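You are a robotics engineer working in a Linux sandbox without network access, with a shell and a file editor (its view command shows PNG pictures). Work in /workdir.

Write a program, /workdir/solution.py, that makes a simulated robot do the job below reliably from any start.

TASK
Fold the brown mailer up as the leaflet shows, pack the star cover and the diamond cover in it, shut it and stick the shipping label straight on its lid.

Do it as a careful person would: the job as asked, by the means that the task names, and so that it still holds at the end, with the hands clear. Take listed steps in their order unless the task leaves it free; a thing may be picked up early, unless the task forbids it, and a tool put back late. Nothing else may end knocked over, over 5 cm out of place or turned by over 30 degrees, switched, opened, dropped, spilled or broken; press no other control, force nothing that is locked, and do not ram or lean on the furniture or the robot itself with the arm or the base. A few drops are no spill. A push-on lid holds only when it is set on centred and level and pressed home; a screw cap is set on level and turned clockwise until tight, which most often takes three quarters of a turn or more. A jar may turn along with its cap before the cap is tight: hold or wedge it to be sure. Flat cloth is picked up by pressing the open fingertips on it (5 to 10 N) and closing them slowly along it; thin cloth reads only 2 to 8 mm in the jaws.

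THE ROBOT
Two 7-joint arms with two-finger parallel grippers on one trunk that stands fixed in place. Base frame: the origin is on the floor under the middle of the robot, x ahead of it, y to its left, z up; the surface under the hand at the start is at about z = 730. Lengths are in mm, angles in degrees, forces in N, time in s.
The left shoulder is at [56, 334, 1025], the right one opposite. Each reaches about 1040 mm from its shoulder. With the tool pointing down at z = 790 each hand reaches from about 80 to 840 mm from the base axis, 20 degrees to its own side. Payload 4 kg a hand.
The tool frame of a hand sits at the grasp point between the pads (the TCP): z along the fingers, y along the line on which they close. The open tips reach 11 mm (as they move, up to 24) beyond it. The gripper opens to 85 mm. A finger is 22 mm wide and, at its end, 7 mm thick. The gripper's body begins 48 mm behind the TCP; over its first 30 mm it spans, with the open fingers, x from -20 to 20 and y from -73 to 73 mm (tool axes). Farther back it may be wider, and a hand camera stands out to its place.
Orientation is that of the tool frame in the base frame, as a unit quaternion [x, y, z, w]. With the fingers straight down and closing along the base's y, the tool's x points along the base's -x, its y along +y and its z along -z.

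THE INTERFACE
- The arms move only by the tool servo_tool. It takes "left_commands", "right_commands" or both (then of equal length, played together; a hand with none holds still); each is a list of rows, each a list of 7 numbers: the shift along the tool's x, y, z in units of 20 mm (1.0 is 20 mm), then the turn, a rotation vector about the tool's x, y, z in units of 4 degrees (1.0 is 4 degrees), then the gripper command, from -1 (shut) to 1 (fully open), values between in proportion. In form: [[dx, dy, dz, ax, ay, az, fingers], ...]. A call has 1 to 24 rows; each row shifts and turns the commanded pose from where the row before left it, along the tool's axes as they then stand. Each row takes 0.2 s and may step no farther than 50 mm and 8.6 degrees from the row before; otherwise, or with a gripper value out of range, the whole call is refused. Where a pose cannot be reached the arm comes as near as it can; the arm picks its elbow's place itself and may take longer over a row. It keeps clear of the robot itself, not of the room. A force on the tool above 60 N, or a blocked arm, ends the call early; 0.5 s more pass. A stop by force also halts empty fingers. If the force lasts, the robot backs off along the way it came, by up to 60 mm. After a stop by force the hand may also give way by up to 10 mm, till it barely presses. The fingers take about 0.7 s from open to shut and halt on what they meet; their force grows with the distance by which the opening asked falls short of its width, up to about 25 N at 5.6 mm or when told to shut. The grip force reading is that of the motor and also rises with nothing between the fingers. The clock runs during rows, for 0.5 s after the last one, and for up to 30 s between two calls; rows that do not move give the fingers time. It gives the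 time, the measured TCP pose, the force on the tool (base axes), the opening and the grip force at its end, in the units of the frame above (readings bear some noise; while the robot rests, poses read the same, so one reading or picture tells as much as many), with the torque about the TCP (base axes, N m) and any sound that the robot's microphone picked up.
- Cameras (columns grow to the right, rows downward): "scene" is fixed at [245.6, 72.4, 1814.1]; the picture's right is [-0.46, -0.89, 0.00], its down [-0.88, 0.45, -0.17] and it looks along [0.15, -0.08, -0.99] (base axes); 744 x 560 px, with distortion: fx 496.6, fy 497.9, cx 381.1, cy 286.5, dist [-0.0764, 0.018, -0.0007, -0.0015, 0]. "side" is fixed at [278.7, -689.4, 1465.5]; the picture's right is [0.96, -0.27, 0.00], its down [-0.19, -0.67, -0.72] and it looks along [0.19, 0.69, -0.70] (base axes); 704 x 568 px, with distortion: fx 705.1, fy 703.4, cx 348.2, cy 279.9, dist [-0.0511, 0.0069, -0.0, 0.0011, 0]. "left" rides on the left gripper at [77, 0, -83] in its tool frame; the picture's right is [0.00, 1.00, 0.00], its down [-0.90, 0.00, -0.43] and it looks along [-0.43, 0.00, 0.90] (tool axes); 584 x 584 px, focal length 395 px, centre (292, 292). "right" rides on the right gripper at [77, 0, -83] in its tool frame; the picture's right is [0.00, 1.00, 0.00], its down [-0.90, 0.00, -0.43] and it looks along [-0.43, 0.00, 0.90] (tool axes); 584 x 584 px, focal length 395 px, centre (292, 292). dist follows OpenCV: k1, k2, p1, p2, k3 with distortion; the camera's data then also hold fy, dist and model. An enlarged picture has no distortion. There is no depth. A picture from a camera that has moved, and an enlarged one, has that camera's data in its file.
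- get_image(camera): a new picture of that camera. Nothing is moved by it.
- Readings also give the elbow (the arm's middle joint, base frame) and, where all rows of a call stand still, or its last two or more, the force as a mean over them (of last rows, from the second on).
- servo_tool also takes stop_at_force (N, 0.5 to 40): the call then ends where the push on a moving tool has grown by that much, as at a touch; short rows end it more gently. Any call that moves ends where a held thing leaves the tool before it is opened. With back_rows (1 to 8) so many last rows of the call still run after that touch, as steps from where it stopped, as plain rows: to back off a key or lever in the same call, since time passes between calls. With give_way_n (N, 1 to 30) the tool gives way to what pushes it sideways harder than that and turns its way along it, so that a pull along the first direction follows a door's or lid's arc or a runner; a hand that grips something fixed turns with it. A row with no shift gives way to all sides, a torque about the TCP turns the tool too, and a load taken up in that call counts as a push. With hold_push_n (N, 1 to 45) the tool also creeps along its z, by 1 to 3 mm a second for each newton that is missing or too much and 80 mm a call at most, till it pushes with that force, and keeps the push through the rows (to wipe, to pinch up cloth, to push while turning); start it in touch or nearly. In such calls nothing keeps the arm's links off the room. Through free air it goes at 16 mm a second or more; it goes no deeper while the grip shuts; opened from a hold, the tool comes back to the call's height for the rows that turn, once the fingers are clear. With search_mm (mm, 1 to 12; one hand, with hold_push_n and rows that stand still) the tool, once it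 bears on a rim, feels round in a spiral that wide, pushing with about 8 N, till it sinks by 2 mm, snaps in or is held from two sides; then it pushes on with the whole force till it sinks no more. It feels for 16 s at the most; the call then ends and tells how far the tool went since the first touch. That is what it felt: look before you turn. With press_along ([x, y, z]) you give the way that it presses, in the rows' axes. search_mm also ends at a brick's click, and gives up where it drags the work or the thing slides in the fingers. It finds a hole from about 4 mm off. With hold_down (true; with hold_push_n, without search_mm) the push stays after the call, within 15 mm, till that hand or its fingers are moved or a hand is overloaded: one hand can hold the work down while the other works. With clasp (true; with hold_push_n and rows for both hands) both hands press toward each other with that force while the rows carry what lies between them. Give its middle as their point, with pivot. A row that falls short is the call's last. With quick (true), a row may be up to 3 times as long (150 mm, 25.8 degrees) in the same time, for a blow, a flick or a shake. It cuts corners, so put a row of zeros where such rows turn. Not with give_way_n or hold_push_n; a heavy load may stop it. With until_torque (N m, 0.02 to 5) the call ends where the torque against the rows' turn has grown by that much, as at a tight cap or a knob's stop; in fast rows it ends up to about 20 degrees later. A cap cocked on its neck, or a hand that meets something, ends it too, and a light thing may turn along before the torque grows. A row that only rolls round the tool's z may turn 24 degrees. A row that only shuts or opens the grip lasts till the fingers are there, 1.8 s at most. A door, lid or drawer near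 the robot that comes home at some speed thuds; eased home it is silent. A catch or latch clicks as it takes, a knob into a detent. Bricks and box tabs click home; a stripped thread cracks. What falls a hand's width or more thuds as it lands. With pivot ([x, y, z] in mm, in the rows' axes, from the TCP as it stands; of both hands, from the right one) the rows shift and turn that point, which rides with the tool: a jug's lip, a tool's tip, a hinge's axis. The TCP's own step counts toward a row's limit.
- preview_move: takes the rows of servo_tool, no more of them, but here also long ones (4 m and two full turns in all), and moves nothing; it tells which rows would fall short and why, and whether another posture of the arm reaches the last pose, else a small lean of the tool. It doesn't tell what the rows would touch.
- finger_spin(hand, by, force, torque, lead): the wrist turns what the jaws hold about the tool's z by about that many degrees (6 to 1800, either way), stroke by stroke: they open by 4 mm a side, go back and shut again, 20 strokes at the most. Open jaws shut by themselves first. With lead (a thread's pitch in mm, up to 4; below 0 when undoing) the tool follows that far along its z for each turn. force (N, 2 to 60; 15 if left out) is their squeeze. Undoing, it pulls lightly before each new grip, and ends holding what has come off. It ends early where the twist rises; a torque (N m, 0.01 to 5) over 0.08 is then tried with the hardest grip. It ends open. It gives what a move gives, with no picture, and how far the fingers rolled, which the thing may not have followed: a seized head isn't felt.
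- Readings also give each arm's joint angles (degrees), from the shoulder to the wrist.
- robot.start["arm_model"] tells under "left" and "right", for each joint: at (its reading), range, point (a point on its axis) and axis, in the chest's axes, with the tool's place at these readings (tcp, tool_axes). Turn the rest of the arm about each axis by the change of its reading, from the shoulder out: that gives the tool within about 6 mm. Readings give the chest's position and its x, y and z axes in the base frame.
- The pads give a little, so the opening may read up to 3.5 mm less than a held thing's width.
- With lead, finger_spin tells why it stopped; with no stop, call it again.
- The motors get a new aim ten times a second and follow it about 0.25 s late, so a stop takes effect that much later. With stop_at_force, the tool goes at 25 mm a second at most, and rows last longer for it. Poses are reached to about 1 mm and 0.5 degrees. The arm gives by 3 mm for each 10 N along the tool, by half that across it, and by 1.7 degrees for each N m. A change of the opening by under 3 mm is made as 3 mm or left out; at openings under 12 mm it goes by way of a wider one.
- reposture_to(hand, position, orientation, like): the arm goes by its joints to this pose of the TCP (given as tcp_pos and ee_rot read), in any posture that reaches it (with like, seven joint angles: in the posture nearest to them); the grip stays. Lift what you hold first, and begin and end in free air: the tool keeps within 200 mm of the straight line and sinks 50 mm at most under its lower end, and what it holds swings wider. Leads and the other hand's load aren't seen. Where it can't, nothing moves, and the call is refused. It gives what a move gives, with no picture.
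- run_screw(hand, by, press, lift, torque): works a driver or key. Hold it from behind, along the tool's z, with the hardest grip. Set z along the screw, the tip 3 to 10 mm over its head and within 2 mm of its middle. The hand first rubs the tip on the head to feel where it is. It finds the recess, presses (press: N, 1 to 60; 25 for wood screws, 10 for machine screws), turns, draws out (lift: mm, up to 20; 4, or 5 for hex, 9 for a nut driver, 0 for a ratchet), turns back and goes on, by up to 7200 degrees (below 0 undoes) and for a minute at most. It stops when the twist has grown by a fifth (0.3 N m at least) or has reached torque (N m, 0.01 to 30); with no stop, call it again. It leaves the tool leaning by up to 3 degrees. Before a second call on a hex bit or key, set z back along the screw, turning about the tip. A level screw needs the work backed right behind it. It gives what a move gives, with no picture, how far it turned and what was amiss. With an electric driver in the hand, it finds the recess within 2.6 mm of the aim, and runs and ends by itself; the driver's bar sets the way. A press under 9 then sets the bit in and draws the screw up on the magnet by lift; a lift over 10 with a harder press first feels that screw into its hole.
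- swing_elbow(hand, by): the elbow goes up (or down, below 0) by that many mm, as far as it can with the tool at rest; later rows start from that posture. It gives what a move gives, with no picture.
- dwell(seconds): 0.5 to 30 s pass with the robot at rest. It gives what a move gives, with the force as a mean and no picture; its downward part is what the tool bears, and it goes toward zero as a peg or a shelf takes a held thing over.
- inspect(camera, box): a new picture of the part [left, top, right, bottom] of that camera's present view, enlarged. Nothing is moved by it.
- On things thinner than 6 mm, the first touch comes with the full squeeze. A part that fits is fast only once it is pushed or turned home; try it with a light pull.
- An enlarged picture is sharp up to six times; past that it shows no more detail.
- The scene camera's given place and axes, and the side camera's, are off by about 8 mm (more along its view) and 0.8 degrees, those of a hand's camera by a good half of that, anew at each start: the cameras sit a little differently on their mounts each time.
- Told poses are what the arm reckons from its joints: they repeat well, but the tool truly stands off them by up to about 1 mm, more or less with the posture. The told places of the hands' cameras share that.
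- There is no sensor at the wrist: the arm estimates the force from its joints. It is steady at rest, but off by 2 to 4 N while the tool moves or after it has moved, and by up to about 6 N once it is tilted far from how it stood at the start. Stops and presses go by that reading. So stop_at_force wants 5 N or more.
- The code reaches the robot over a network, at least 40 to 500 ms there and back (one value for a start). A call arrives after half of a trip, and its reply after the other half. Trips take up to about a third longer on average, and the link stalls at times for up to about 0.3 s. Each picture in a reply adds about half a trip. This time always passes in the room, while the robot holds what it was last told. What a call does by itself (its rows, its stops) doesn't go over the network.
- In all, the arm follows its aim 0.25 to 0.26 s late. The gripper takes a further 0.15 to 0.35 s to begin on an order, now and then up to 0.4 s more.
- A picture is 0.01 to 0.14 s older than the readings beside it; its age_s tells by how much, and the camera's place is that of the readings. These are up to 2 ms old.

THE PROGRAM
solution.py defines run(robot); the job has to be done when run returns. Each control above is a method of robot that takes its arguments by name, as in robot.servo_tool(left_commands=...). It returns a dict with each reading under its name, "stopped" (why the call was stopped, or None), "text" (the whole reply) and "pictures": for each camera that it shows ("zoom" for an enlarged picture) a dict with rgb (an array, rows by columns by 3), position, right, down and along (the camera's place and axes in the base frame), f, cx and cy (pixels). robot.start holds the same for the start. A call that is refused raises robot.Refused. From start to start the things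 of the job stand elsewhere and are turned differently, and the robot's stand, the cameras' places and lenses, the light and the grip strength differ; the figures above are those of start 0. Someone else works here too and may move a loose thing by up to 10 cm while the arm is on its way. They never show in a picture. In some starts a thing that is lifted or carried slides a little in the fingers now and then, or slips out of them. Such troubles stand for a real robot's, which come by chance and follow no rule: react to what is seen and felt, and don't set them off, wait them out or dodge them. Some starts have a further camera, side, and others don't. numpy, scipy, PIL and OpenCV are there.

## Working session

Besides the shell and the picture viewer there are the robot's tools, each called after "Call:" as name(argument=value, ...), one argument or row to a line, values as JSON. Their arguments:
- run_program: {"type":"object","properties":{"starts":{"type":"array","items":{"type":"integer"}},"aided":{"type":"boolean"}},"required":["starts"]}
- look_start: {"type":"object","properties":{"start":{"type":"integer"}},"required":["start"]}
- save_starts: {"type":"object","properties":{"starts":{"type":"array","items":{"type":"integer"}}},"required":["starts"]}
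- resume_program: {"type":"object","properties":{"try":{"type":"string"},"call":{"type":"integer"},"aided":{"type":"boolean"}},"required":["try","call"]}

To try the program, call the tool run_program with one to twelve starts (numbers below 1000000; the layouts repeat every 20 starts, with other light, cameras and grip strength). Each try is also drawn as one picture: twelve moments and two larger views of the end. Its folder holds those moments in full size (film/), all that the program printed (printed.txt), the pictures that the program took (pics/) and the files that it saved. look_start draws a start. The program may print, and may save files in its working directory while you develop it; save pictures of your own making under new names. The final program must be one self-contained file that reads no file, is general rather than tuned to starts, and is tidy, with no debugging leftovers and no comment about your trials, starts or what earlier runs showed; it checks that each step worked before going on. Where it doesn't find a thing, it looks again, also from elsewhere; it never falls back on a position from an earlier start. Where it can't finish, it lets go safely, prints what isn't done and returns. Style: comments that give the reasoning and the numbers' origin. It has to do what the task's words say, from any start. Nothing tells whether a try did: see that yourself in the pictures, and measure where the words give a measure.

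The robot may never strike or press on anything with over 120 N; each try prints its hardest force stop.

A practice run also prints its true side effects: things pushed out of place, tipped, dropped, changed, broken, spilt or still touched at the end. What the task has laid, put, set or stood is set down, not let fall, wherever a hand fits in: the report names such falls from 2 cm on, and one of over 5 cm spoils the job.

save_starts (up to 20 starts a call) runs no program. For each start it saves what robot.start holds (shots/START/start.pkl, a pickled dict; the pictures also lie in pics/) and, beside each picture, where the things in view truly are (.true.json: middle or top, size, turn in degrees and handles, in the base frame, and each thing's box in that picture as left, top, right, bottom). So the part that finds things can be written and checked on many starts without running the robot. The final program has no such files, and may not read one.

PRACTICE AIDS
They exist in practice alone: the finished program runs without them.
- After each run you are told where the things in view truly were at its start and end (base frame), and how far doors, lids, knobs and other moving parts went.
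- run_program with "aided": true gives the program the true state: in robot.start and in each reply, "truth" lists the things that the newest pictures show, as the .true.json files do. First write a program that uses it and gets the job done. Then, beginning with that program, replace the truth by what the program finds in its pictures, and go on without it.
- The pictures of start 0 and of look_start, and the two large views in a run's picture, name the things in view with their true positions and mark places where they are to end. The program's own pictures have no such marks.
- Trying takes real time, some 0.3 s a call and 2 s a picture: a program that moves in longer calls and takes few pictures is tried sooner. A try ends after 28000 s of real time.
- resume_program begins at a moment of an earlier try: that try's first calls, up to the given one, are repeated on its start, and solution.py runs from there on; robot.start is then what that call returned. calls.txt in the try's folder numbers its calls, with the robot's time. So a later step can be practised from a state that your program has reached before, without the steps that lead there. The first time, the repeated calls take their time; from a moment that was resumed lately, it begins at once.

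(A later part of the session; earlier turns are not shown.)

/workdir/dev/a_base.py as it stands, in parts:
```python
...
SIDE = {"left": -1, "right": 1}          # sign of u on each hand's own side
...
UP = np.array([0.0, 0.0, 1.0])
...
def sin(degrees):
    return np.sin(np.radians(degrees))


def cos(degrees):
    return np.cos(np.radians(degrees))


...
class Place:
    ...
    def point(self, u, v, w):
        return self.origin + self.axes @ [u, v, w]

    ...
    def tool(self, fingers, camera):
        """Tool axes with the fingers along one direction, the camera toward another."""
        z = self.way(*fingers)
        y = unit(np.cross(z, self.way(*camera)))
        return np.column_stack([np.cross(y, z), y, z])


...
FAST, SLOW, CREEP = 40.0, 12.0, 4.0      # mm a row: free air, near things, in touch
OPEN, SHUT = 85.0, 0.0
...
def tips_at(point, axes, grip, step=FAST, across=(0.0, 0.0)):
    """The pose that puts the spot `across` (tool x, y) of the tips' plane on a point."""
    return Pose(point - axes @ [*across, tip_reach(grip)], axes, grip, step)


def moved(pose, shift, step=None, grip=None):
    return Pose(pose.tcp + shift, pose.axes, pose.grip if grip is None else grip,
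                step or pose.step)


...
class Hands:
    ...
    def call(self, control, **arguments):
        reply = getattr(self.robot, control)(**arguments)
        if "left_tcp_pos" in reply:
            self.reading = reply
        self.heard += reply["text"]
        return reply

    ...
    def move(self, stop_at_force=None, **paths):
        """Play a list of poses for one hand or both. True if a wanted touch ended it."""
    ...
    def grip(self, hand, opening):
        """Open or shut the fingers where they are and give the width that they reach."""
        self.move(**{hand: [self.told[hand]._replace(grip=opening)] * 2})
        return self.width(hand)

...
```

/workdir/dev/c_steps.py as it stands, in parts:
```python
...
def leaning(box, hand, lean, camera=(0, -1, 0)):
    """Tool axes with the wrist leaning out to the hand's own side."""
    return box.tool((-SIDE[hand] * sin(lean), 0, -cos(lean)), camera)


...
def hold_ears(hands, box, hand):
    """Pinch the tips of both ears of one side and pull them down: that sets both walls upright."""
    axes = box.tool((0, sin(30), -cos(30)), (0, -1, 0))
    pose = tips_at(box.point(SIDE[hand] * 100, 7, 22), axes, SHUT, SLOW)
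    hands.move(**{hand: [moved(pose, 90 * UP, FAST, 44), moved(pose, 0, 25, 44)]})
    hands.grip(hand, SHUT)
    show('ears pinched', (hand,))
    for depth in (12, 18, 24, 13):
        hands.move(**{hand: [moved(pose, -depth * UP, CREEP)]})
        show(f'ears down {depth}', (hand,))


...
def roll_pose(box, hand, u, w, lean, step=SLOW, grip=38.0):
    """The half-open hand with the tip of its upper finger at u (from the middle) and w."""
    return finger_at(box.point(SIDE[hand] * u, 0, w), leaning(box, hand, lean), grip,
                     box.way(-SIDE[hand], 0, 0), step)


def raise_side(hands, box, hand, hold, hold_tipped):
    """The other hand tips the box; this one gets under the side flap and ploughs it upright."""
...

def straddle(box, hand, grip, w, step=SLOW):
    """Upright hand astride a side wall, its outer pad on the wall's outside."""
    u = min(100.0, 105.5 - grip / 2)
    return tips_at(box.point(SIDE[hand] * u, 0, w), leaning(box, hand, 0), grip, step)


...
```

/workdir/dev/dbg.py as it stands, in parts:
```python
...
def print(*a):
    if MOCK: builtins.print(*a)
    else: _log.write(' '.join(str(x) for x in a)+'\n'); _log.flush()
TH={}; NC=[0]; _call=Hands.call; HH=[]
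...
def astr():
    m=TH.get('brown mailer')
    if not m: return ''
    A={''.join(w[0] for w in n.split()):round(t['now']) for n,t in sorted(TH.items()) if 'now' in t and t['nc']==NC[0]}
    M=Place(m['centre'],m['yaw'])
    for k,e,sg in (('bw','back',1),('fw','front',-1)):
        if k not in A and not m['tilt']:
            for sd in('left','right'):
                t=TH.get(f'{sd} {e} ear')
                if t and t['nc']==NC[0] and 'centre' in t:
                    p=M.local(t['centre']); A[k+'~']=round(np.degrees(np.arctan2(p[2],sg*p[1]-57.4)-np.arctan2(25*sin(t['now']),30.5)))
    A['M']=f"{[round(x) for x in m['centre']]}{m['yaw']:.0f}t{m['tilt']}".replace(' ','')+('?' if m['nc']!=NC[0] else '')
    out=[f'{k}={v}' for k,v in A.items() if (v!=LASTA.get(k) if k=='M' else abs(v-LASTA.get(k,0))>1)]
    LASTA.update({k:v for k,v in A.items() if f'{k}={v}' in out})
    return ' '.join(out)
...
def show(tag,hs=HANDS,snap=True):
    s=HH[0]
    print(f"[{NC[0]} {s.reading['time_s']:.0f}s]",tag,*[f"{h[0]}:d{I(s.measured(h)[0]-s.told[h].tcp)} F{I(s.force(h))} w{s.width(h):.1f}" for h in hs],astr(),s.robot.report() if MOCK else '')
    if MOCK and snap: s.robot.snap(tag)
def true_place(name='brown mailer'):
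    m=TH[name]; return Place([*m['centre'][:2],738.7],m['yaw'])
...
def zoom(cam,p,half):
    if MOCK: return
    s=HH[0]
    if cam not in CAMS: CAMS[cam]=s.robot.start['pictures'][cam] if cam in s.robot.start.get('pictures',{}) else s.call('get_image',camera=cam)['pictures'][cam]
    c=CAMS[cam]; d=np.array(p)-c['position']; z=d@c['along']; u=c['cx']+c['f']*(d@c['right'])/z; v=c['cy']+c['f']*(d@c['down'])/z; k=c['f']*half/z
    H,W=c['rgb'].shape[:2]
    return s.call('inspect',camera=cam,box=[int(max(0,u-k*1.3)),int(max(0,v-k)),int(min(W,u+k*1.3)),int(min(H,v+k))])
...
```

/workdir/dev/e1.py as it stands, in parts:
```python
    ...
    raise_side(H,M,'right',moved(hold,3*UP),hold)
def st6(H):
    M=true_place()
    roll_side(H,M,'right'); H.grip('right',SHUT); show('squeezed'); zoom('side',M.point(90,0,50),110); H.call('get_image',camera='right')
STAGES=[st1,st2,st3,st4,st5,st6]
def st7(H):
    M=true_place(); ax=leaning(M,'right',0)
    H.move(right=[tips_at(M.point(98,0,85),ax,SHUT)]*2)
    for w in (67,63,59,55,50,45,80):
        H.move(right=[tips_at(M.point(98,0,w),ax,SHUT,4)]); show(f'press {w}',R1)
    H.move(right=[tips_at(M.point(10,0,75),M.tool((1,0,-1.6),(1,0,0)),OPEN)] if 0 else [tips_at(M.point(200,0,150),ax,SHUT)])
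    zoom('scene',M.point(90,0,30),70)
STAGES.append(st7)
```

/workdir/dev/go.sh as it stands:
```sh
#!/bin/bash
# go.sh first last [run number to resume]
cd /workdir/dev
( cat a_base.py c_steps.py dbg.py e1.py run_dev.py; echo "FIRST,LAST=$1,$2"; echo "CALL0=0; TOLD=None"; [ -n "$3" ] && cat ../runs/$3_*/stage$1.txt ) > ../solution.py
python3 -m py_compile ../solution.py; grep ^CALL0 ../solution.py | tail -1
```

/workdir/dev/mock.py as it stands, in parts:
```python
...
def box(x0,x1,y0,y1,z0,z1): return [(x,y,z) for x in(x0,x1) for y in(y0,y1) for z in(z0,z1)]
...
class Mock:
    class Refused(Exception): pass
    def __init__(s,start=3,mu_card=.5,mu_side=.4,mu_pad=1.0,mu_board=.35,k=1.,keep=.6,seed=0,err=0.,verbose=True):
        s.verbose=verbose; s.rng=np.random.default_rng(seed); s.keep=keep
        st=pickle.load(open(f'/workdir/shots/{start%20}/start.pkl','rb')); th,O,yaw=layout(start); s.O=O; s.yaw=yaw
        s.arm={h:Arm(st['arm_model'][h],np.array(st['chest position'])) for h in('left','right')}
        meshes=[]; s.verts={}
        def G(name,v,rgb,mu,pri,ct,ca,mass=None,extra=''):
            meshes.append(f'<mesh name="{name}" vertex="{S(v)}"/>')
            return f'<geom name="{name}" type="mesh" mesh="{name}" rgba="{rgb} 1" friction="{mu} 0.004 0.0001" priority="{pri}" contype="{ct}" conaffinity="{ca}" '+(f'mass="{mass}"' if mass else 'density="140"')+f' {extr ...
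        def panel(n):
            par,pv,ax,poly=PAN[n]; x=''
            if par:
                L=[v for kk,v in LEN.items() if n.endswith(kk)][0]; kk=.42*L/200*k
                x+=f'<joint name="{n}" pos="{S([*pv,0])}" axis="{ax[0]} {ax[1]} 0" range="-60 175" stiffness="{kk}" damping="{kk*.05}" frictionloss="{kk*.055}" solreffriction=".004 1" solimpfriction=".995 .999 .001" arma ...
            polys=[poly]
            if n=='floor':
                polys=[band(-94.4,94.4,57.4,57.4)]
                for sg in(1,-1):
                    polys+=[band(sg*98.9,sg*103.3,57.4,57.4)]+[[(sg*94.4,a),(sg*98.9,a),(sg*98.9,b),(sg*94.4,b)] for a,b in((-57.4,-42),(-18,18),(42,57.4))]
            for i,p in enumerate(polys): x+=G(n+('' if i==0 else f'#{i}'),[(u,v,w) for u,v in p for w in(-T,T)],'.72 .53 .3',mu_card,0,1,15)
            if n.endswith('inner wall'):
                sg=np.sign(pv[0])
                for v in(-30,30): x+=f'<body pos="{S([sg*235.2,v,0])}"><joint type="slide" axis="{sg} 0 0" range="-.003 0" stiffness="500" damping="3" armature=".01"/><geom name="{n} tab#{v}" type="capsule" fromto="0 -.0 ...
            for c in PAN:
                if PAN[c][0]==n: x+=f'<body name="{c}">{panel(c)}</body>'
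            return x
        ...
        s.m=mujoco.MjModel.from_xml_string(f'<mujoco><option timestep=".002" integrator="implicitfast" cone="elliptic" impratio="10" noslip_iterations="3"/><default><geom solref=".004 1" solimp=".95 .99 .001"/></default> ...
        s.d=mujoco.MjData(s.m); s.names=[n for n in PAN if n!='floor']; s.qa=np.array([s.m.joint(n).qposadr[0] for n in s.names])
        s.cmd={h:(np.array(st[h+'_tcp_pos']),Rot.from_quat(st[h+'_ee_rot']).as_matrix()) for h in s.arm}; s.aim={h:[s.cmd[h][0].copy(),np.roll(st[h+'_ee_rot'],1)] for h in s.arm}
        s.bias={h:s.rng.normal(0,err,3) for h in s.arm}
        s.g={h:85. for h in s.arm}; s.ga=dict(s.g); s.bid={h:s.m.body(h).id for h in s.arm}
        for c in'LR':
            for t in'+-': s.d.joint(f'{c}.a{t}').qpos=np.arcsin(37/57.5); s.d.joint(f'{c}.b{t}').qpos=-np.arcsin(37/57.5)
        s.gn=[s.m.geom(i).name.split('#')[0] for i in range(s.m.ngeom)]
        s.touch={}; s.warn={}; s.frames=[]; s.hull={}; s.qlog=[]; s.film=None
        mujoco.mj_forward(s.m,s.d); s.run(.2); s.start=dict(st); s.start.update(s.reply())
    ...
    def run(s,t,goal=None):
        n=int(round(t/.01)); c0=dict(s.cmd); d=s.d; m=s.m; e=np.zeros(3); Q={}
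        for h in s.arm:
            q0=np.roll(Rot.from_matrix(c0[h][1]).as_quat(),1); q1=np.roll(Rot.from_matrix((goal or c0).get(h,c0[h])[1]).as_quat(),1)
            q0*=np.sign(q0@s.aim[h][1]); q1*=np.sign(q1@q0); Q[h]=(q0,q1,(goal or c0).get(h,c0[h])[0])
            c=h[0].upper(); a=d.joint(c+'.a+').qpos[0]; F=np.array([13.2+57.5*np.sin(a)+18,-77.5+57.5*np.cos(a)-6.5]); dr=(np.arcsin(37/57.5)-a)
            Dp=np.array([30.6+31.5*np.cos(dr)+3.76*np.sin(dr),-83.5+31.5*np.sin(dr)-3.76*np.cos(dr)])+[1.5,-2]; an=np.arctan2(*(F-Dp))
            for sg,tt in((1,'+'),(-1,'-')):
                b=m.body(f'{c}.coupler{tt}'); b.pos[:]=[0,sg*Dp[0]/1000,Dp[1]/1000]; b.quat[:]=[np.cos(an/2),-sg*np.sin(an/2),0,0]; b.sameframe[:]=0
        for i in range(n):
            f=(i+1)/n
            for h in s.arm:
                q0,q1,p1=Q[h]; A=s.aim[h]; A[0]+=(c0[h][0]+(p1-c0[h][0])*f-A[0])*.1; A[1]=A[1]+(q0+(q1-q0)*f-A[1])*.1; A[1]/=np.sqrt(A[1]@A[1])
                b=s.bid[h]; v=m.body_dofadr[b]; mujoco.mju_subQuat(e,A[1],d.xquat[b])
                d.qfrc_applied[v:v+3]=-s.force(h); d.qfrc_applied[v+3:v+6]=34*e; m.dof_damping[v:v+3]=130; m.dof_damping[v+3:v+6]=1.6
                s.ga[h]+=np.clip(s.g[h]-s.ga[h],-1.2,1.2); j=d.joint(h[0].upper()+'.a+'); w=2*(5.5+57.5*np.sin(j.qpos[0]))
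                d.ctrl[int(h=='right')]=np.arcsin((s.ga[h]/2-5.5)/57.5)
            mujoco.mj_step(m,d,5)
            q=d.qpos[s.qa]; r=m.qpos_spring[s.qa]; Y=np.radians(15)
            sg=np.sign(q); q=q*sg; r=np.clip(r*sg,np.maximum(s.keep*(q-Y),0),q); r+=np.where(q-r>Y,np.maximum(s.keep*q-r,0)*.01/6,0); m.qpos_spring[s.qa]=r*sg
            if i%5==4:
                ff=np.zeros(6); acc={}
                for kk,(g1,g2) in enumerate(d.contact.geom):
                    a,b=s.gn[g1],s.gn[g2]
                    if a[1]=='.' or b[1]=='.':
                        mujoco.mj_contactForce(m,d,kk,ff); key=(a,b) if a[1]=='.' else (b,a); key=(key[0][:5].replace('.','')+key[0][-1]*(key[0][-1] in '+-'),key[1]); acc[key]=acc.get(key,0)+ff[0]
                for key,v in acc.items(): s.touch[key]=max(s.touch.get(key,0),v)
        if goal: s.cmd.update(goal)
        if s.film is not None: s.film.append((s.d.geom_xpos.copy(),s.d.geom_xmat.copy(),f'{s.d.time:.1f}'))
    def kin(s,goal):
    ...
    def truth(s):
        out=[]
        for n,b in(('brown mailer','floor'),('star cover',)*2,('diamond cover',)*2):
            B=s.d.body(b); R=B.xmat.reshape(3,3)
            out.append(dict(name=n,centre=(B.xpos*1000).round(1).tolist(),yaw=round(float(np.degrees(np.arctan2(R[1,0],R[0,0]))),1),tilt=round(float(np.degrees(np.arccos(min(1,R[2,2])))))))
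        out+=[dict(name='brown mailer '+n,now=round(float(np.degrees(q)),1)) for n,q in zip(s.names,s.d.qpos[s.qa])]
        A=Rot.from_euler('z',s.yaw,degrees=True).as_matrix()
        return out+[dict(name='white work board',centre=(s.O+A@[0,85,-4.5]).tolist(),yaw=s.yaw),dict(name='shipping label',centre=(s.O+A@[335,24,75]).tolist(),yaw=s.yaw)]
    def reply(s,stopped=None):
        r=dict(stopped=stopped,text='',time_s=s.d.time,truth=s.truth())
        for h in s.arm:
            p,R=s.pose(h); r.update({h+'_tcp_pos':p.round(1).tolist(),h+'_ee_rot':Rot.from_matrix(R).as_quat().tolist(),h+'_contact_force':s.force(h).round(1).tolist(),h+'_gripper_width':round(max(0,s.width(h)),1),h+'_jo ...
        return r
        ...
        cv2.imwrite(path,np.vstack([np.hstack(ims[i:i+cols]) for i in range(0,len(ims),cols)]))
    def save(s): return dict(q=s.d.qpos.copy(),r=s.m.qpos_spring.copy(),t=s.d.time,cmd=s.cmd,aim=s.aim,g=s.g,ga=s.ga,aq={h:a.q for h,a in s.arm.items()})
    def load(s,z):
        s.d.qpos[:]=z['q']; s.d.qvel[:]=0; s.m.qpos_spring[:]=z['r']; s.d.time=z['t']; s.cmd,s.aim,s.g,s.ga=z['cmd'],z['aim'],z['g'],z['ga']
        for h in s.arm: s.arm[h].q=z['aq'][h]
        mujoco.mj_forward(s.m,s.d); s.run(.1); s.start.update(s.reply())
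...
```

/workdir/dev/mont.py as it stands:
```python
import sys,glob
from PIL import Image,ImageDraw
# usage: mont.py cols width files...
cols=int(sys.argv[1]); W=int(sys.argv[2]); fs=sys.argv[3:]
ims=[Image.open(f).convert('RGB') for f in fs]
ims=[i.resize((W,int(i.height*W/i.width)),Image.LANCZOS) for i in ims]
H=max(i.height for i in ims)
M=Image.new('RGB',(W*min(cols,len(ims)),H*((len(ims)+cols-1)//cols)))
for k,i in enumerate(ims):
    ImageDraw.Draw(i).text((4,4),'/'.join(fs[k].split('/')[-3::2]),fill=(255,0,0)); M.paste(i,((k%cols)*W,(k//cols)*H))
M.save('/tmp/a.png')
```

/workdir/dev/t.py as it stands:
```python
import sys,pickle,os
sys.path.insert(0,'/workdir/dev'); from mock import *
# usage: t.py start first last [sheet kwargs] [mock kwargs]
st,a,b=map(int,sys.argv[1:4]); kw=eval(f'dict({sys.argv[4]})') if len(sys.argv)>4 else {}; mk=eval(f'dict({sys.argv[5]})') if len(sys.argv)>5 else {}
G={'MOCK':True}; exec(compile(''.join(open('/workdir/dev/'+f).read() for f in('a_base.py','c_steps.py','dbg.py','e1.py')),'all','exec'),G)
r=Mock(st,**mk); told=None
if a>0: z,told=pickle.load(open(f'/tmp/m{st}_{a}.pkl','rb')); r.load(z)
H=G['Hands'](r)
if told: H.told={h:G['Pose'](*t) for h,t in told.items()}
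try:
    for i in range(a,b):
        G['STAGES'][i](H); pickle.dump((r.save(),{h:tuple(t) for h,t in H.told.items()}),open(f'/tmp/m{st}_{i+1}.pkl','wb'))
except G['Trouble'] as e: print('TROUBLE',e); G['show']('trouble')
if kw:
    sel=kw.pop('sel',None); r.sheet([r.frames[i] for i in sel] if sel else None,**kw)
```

```bash
cd /workdir/dev; python3 - <<'E'
s=open('c_steps.py').read()
a=s.index('def straddle')
s=s[:a]+'''def straddle(box, hand, grip, w, lean=40, step=SLOW):
    """Astride a side wall, the outer pad on the wall's outside, the wrist leaning to the front."""
    u = min(99.5, 105.5 - grip / 2)
    return tips_at(box.point(SIDE[hand] * u, 0.45 * lean, w),
                   box.tool((0, sin(lean), -cos(lean)), (0, -1, 0)), grip, step)


def roll_side(hands, box, hand):
    hands.move(**{hand: [roll_pose(box, hand, 70, 76, 30, SLOW, 42), roll_pose(box, hand, 64, 60, 12, SLOW, 42),
                         *[straddle(box, hand, grip, w, lean, 6) for grip, w, lean in (
                             (42, 51, 6), (37, 49, 12), (32, 46, 18), (27, 44, 24), (22, 41, 30), (22, 30, 40), (15, 15, 40))]]})
    show('rolled')
    hands.grip(hand, SHUT)
    show('squeezed')
    hands.move(**{hand: [straddle(box, hand, SHUT, 3, step=CREEP)]})
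    show('pressed')
    hands.grip(hand, 24)
    show('opened')
    hands.move(**{hand: [straddle(box, hand, 24, 30)]})
    show('eased')


def pack_cover(hands, cover, box, level):
    take = tips_at(cover.point(0, 0, 4), cover.tool((0, 0, -1), (0, -1, 0)), 72, SLOW)
    hands.move(left=[moved(take, 110 * UP, FAST), moved(take, 30 * UP, FAST), take])
    hands.grip("left", 48)
    show('cover held', L1)
    put = tips_at(box.point(0, 0, level + 4), box.tool((0, 0, -1), (1, 0, 0)), 54, SLOW)._replace(grip=48)
    hands.move(left=[moved(take, 100 * UP, 25, 48), moved(put, (100 - level) * UP, 30), moved(put, 20 * UP), moved(put, 0, 6)])
    show('cover down', L1); print({k:(v['centre'],v['yaw']) for k,v in TH.items() if 'cover' in k})
    hands.grip("left", 62)
    hands.move(left=[moved(put, 30 * UP, SLOW, 62), moved(put, (110 - level) * UP, FAST, 62)])
    show('cover left', L1); print({k:(v['centre'],v['yaw']) for k,v in TH.items() if 'cover' in k})
'''
s=s.replace('''    for depth in (12, 18, 24, 13):
        hands.move(**{hand: [moved(pose, -depth * UP, CREEP)]})
        show(f'ears down {depth}', (hand,))
''','''    hands.move(**{hand: [moved(pose, -depth * UP, CREEP) for depth in (20, 20, 20, 13)]})
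    show('ears down', (hand,))
''')
open('c_steps.py','w').write(s)
s=open('e1.py').read()
s=s[:s.index('def st6')]+'''def st6(H):
    M=true_place(); roll_side(H,M,'right')
def st7(H):
    H.grip('left',30); H.grip('right',SHUT); M=true_place()
    H.move(left=[moved(H.told['left'],100*UP,FAST),tips_at(M.point(-250,0,130),leaning(M,'left',35,UP),SHUT)])
    hold=H.told['right']; raise_side(H,M,'left',hold,hold); M=true_place(); roll_side(H,M,'left')
    H.grip('right',26); H.move(left=[moved(H.told['left'],110*UP,FAST)],right=[moved(H.told['right'],110*UP,FAST),tips_at(M.point(230,-40,200),leaning(M,'right',0),SHUT)]); show('free',())
def st8(H):
    pack_cover(H,true_place('star cover'),true_place(),3); pack_cover(H,true_place('diamond cover'),true_place(),22)
    H.call('get_image',camera='left'); zoom('side',true_place().point(0,0,60),150)
STAGES=[st1,st2,st3,st4,st5,st6,st7,st8]
'''
open('e1.py','w').write(s)
s=open('mock.py').read()
s=s.replace('stiffness="{kk}" damping="{kk*.05}" frictionloss="{kk*.055}" solreffriction=".004 1" solimpfriction=".995 .999 .001"','stiffness="{kk*7}" damping="{kk*.03}"')
s=s.replace("q=d.qpos[s.qa]; r=m.qpos_spring[s.qa]; Y","q=d.qpos[s.qa]; r=s.r; s.p=np.clip(s.p,q-.009,q+.009); Y").replace("m.qpos_spring[s.qa]=r*sg","s.r=r*sg; m.qpos_spring[s.qa]=(s.r+6*s.p)/7")
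s=s.replace("        s.touch={}; s.warn={}; s.frames","        s.r=np.zeros(len(s.qa)); s.p=s.r.copy(); s.latched=set(); s.sound=''\n        s.touch={}; s.warn={}; s.frames")
s=s.replace("        if goal: s.cmd.update(goal)\n","""        for sd in('left','right'):
            a,b,c=[np.degrees(d.joint(f'{sd} {n}').qpos[0]) for n in('outer wall','wall top','inner wall')]
            if sd not in s.latched and a>87 and b>78 and b+c>177: s.latched.add(sd); s.sound='heard: click, click'
            if sd in s.latched:
                for n in('outer wall','wall top','inner wall'): m.joint(f'{sd} {n}').range[:]=np.radians([89.5,90.5])
        if goal: s.cmd.update(goal)
""")
s=s.replace("r=dict(stopped=stopped,text='',time_s=s.d.time,truth=s.truth())","r=dict(stopped=stopped,text=s.sound,time_s=s.d.time,truth=s.truth()); s.sound=''")
s=s.replace("return dict(q=s.d.qpos.copy(),","return dict(x=(s.r,s.p,s.latched),q=s.d.qpos.copy(),").replace("s.d.qvel[:]=0;","s.d.qvel[:]=0; s.r,s.p,s.latched=z['x'];").replace("mu_card=.5","mu_card=.4").replace("mu_pad=1.0","mu_pad=.8")
open('mock.py','w').write(s)
E
python3 t.py 3 0 5 2>&1 | grep -v touch | tail -9 | cut -c1-200;python3 t.py 3 5 8 2>&1 | cut -c1-200; ./go.sh 5 8 022
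```

```text
[33 112s] ear r:d0,0,0 F0,0,0 w40.0 fw=78 rfe=92 
[34 114s] free  
[36 116s] ears pinched l:d0,0,0 F0,0,0 w2.5 lfe=90 
[37 119s] ears down l:d-1,0,2 F-2,0,5 w2.6 bw=88 fw=86 
[39 121s] under l:d0,0,2 F0,0,5 w2.4 r:d0,0,0 F0,0,0 w0.0 low=19 M=[478,-17,773]-87t19 
[40 123s] ramp l:d0,0,2 F0,0,5 w2.3 r:d0,-1,0 F0,-1,-1 w0.0 low=6 riw=5 row=46 rwt=6 M=[479,-22,741]-87t0 
[41 126s] turned l:d0,1,2 F0,1,5 w2.4 r:d0,-1,0 F0,-2,0 w37.9 riw=7 row=69 rwt=8 
[42 127s] roll 105 95 l:d0,0,2 F0,1,5 w2.5 r:d0,-1,0 F0,-2,0 w37.9 row=87 M=[479,-22,740]-87t0 
[43 128s] roll 84 90 l:d0,1,2 F0,2,5 w2.4 r:d0,-2,1 F0,-4,2 w37.9 riw=15 row=91 rwt=24 M=[479,-21,740]-87t0 
[1 132s] rolled l:d0,0,2 F1,0,5 w2.4 r:d0,1,4 F0,2,8 w15.9 bw=88 fw=86 lbe=91 lfe=91 llw=3 low=6 l=-30 rbe=92 rfe=92 riw=82 row=90 rwt=91 M=[482,-21,740]-85t0 
      touch Lpad+/lbe:17 Lpad+/lfe:20 Lpad-/lbe:17 Lpad-/lfe:20 Rfin+/riw:5 Rlin-/row:2 Rpad+/riw:10 Rpad-/row:17
  ! 2 heard: click, click
[2 133s] squeezed l:d1,1,3 F2,3,6 w2.5 r:d-1,-1,3 F-2,-3,7 w8.6 rbe=90 rfe=89 riw=90 M=[482,-20,740]-86t0 
      touch Lpad+/lbe:19 Lpad+/lfe:17 Lpad-/lbe:16 Lpad-/lfe:17
[3 134s] pressed l:d0,1,2 F1,3,5 w2.5 r:d-2,0,14 F-6,0,33 w8.7 M=[481,-20,740]-86t0 
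      touch Lpad+/lbe:16 Lpad+/lfe:16 Lpad-/lbe:13 Lpad-/lfe:16 Rpal/rwt:13
[4 135s] opened l:d-1,1,2 F-1,3,5 w2.5 r:d-4,0,13 F-9,0,30 w24.0 M=[480,-20,740]-86t0 
      touch Lpad+/lbe:16 Lpad+/lfe:13 Lpad-/lbe:14 Lpad-/lfe:13 Rpal/rwt:31
[5 136s] eased l:d-1,1,2 F-1,1,5 w2.4 r:d0,0,0 F0,0,0 w24.0 rwt=89 M=[478,-21,740]-87t0 
      touch Lpad+/lbe:16 Lpad+/lfe:15 Lpad-/lbe:14 Lpad-/lfe:15 Rlin-/row:1 Rpal/rwt:29
[10 145s] under l:d0,0,0 F0,0,0 w0.0 r:d0,0,0 F0,0,0 w8.2 bw=83 fw=83 low=0 M=[476,-20,772]-87t18 
      touch Lfin+/low:2 Lpad+/lbe:0 Lpad+/lfe:1 Lpad-/lfe:1 Rlin-/row:0
[11 146s] ramp l:d0,1,0 F0,1,-1 w0.0 r:d0,0,1 F0,-1,2 w8.4 liw=5 low=44 lwt=6 M=[476,-14,742]-87t1 
      touch Lcou+/liw:1 Lcou+/left inner wall tab:1 Lcou-/liw:1 Lcou-/left inner wall tab:1 Lfin+/liw:1 Lfin-/liw:2 Lfol-/liw:1
[12 150s] turned l:d0,1,0 F0,2,0 w37.9 r:d0,-1,0 F0,-2,1 w8.2 liw=8 low=69 lwt=9 M=[476,-15,740]-87t0 
      touch Lfin+/liw:0 Lfin-/liw:2 Lfol-/liw:2
[13 151s] roll 105 95 l:d0,1,0 F0,2,1 w37.9 r:d0,-1,0 F0,-2,1 w8.4 low=86 
      touch Lfin-/liw:2 Lfol-/liw:2
[14 152s] roll 84 90 l:d0,1,1 F0,2,3 w38.1 r:d0,-1,1 F0,-3,2 w8.2 liw=15 low=90 lwt=23 M=[476,-16,740]-87t0 
      touch Lfin-/liw:4
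[15 156s] rolled l:d-1,0,4 F-2,0,10 w16.2 r:d1,0,1 F3,0,1 w8.7 liw=82 lwt=90 M=[480,-14,740]-88t0 
      touch Lfin-/liw:5 Lpad+/low:16 Lpad-/liw:10
  ! 16 heard: click, click
[16 156s] squeezed l:d-1,2,3 F-3,4,8 w8.6 r:d2,-2,1 F4,-4,1 w8.8 liw=90 M=[480,-16,740]-88t0 
[17 158s] pressed l:d-1,0,15 F-3,1,34 w8.6 r:d2,-2,0 F4,-4,1 w8.7  
      touch Lpal/lwt:2
[18 159s] opened l:d-2,0,13 F-6,0,30 w24.0 r:d1,-2,0 F3,-4,1 w8.7  
      touch Lpal/lwt:30
[19 160s] eased l:d0,1,0 F0,1,0 w24.2 r:d0,-1,0 F0,-2,1 w8.4 M=[477,-15,740]-87t0 
      touch Lpad+/low:3 Lpal/lwt:29
[21 163s] free M=[477,-16,740]-87t0 
      touch Lpad+/low:2
[23 167s] cover held l:d0,0,1 F0,0,2 w53.8  
[25 173s] cover down l:d0,0,0 F0,0,-1 w53.8  
{'star cover': ([476.9, -15.5, 754.8], 2.8), 'diamond cover': ([477.0, 350.0, 748.2], -90.0)}
[27 176s] cover left l:d0,0,0 F0,0,0 w62.0  
      touch Lpad+/star cover:0 Lpad-/star cover:0
{'star cover': ([476.9, -15.5, 751.2], 2.8), 'diamond cover': ([477.0, 350.0, 748.2], -90.0)}
[29 181s] cover held l:d0,0,1 F0,0,2 w53.8  
[31 187s] cover down l:d0,0,0 F0,0,-1 w53.8  
{'star cover': ([476.9, -15.5, 751.2], 2.8), 'diamond cover': ([476.9, -15.5, 773.8], 2.8)}
[33 190s] cover left l:d0,0,0 F0,0,0 w62.0  
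      touch Lpad+/diamond cover:0 Lpad-/diamond cover:0
{'star cover': ([476.9, -15.5, 751.2], 2.8), 'diamond cover': ([476.9, -15.5, 770.2], 2.8)}
CALL0=50
```

```bash
cd /workdir/dev && ls -la . .. && cat go.sh log.sh
```

```text
.:
total 3300
drwxr-xr-x 2 agent agent    4096 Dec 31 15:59 .
drwxr-xr-x 8 agent agent    4096 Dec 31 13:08 ..
-rw-r--r-- 1 agent agent    7916 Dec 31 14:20 a_base.py
-rw-r--r-- 1 agent agent 3277402 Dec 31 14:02 blank.png
-rw-r--r-- 1 agent agent   11427 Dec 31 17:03 c_steps.py
-rw-r--r-- 1 agent agent    2881 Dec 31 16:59 dbg.py
-rw-r--r-- 1 agent agent    2387 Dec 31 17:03 e1.py
-rwxr-xr-x 1 agent agent     312 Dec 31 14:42 go.sh
-rw-r--r-- 1 agent agent    5602 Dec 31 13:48 lib0.py
-rwxr-xr-x 1 agent agent     242 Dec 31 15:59 log.sh
-rwxr-xr-x 1 agent agent      93 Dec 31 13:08 mk.sh
-rw-r--r-- 1 agent agent   20535 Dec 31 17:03 mock.py
-rw-r--r-- 1 agent agent     529 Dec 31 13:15 mont.py
-rw-r--r-- 1 agent agent     594 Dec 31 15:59 run_dev.py
-rw-r--r-- 1 agent agent     912 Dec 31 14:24 t.py

..:
total 60
drwxr-xr-x  8 agent agent  4096 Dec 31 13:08 .
drwxr-xr-x 22 root  root   4096 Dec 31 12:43 ..
drwxr-xr-x  2 agent agent  4096 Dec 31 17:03 __pycache__
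drwxr-xr-x  2 agent agent  4096 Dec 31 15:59 dev
drwxr-xr-x  2 agent agent  4096 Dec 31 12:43 pics
drwxr-xr-x 27 agent agent  4096 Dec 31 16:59 runs
drwxr-xr-x 22 agent agent  4096 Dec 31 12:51 shots
-rw-r--r--  1 agent agent 25815 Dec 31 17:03 solution.py
drwxr-xr-x  3 agent agent  4096 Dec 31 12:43 start0
#!/bin/bash
# go.sh first last [run number to resume]
cd /workdir/dev
( cat a_base.py c_steps.py dbg.py e1.py run_dev.py; echo "FIRST,LAST=$1,$2"; echo "CALL0=0; TOLD=None"; [ -n "$3" ] && cat ../runs/$3_*/stage$1.txt ) > ../solution.py
python3 -m py_compile ../solution.py; grep ^CALL0 ../solution.py | tail -1
#!/bin/bash
cd /workdir; for d in $(ls -d runs/*|tail -${1:-1}); do echo $d; cat $d/log.txt; done; date +%T
d=$(ls -d runs/*|tail -1); f=$(ls $d/pics/*.png 2>/dev/null | grep -v /000_); [ -n "$f" ] && python3 dev/mont.py ${2:-3} ${3:-400} $f
```

```bash
cd /workdir/dev && cat a_base.py
```

```text
from collections import namedtuple

import cv2
import numpy as np
from scipy.spatial.transform import Rotation

HANDS = ("left", "right")
SIDE = {"left": -1, "right": 1}          # sign of u on each hand's own side
OTHER = {"left": "right", "right": "left"}
UP = np.array([0.0, 0.0, 1.0])


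class Trouble(Exception):
    """A step did not work; the message says what was seen or felt."""


# ---------------------------------------------------------------- geometry

def sin(degrees):
    return np.sin(np.radians(degrees))


def cos(degrees):
    return np.cos(np.radians(degrees))


def wrap(degrees):
    return (degrees + 180.0) % 360.0 - 180.0


def unit(vector):
    vector = np.asarray(vector, float)
    return vector / np.linalg.norm(vector)


def turn(axis, degrees):
    return Rotation.from_rotvec(unit(axis) * np.radians(degrees)).as_matrix()


def turn_vector(matrix):
    return np.degrees(Rotation.from_matrix(matrix).as_rotvec())


def from_turn_vector(vector):
    return Rotation.from_rotvec(np.radians(vector)).as_matrix()


class Place:
    """Level axes on the board: u to the right, v away from the robot, w up."""

    def __init__(self, origin, yaw):
        self.origin = np.array(origin, float)
        self.yaw = wrap(yaw)
        self.axes = turn(UP, yaw)

    def point(self, u, v, w):
        return self.origin + self.axes @ [u, v, w]

    def way(self, u, v, w):
        return self.axes @ unit([u, v, w])

    def local(self, point):
        return (np.asarray(point) - self.origin) @ self.axes

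    def shifted(self, u, v, w=0.0):
        return Place(self.point(u, v, w), self.yaw)

    def tool(self, fingers, camera):
        """Tool axes with the fingers along one direction, the camera toward another."""
        z = self.way(*fingers)
        y = unit(np.cross(z, self.way(*camera)))
        return np.column_stack([np.cross(y, z), y, z])


# ---------------------------------------------------------------- the hands

FAST, SLOW, CREEP = 40.0, 12.0, 4.0      # mm a row: free air, near things, in touch
OPEN, SHUT = 85.0, 0.0
FINGER_HALF_WIDTH, FINGER_THICKNESS = 11.0, 7.0
DOWN = np.diag([-1.0, 1.0, -1.0])        # fingers down, camera toward the robot

Pose = namedtuple("Pose", "tcp axes grip step")


def tip_reach(grip):
    """How far the tips stand beyond the TCP: they swing on 57.5 mm links,
    from 11 mm when open to 24 mm when shut."""
    return np.sqrt(57.5 ** 2 - (grip / 2 - 5.5) ** 2) - 33.0


def tips_at(point, axes, grip, step=FAST, across=(0.0, 0.0)):
    """The pose that puts the spot `across` (tool x, y) of the tips' plane on a point."""
    return Pose(point - axes @ [*across, tip_reach(grip)], axes, grip, step)


def moved(pose, shift, step=None, grip=None):
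    return Pose(pose.tcp + shift, pose.axes, pose.grip if grip is None else grip,
                step or pose.step)


def lean_and_roll(hand, axes):
    """Split tool axes into a lean from the vertical and a roll.

    The wrist's stop lies where the camera points about 37 degrees outward of
    the robot, so the roll is counted from there and no path turns through it.
    """
    normal = np.cross(-UP, axes[:, 2])
    angle = np.degrees(np.arctan2(np.linalg.norm(normal), -axes[2, 2]))
    lean = normal * angle / max(np.linalg.norm(normal), 1e-9)
    level = from_turn_vector(lean).T @ axes @ DOWN
    inward = -SIDE[hand] * np.degrees(np.arctan2(level[1, 0], level[0, 0]))
    return np.array([lean[0], lean[1], (inward + 37.0) % 360.0 - 37.0])


def tool_axes(hand, angles):
    return from_turn_vector([*angles[:2], 0.0]) @ turn(UP, -SIDE[hand] * angles[2]) @ DOWN


class Hands:
    """Plays paths of poses on both arms and keeps track of what they were told."""

    def __init__(self, robot):
        self.robot = robot
        self.reading = robot.start
        self.heard = ""
        self.told = {}
        for hand in HANDS:
            width = self.width(hand)
            self.told[hand] = Pose(*self.measured(hand), min(width, OPEN) * (width > 12), FAST)

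    def call(self, control, **arguments):
        reply = getattr(self.robot, control)(**arguments)
        if "left_tcp_pos" in reply:
            self.reading = reply
        self.heard += reply["text"]
        return reply

    def measured(self, hand):
        return (np.array(self.reading[hand + "_tcp_pos"], float),
                Rotation.from_quat(self.reading[hand + "_ee_rot"]).as_matrix())

    def width(self, hand):
        return self.reading[hand + "_gripper_width"]

    def force(self, hand):
        return np.array(self.reading[hand + "_contact_force"], float)

    def _restart(self, hand, grip=None):
        told = self.told[hand]
        self.told[hand] = Pose(*self.measured(hand), told.grip if grip is None else grip, told.step)

    def _divide(self, paths):
        """Cut the paths into rows; both hands reach their n-th poses together."""
        rows, last = [], {hand: self.told[hand] for hand in paths}
        for leg in range(max(map(len, paths.values()))):
            goal = {hand: path[min(leg, len(path) - 1)] for hand, path in paths.items()}
            begin = {hand: lean_and_roll(hand, last[hand].axes) for hand in paths}
            swing = {hand: lean_and_roll(hand, goal[hand].axes) - begin[hand] for hand in paths}
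            count = int(np.ceil(max(
                max(np.linalg.norm(goal[hand].tcp - last[hand].tcp) / goal[hand].step,
                    np.linalg.norm(swing[hand]) / 7.0, 1.0) for hand in paths) - 1e-6))
            for part in np.arange(1, count + 1) / count:
                rows.append((leg, {hand: goal[hand]._replace(
                    tcp=last[hand].tcp + part * (goal[hand].tcp - last[hand].tcp),
                    axes=tool_axes(hand, begin[hand] + part * swing[hand])) for hand in paths}))
            last = goal
        return rows

    def move(self, stop_at_force=None, **paths):
        """Play a list of poses for one hand or both. True if a wanted touch ended it."""
        options = {"stop_at_force": stop_at_force} if stop_at_force else {}
        rows = self._divide(paths)
        while rows:
            batch, rows = rows[:24], rows[24:]
            commands = {}
            for hand in paths:
                poses = [self.told[hand]] + [row[hand] for _, row in batch]
                commands[hand + "_commands"] = [
                    [*map(float, (new.tcp - old.tcp) @ old.axes / 20.0),
                     *map(float, turn_vector(old.axes.T @ new.axes) / 4.0),
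                     float(2.0 * new.grip / OPEN - 1.0)] for old, new in zip(poses, poses[1:])]
            reply = self.call("servo_tool", **commands, **options)
            self.told.update(batch[-1][1])
            stopped = reply["stopped"]
            if not stopped and "out of reach" not in reply["text"]:
                continue
            # After a stop the robot counts its rows from where the hands stand.
            numbers = [int(word) for word in (stopped or "").split()[:5] if word.isdigit()]
            leg, row = batch[min(numbers[0], len(batch)) - 1 if numbers else -1]
            for hand in paths:
                self._restart(hand, row[hand].grip)
            if stopped and "left the tool" in stopped:
                # Card that springs off a finger reads like a lost load: go on.
                paths = {hand: path[min(leg, len(path) - 1):] for hand, path in paths.items()}
                rows = self._divide(paths)
            elif stopped and stop_at_force:
                return True
            else:
                raise Trouble(stopped or "a hand could not reach its pose")
        return False

    def grip(self, hand, opening):
        """Open or shut the fingers where they are and give the width that they reach."""
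        self.move(**{hand: [self.told[hand]._replace(grip=opening)] * 2})
        return self.width(hand)

    def wait(self, seconds):
        self.call("dwell", seconds=seconds)
```

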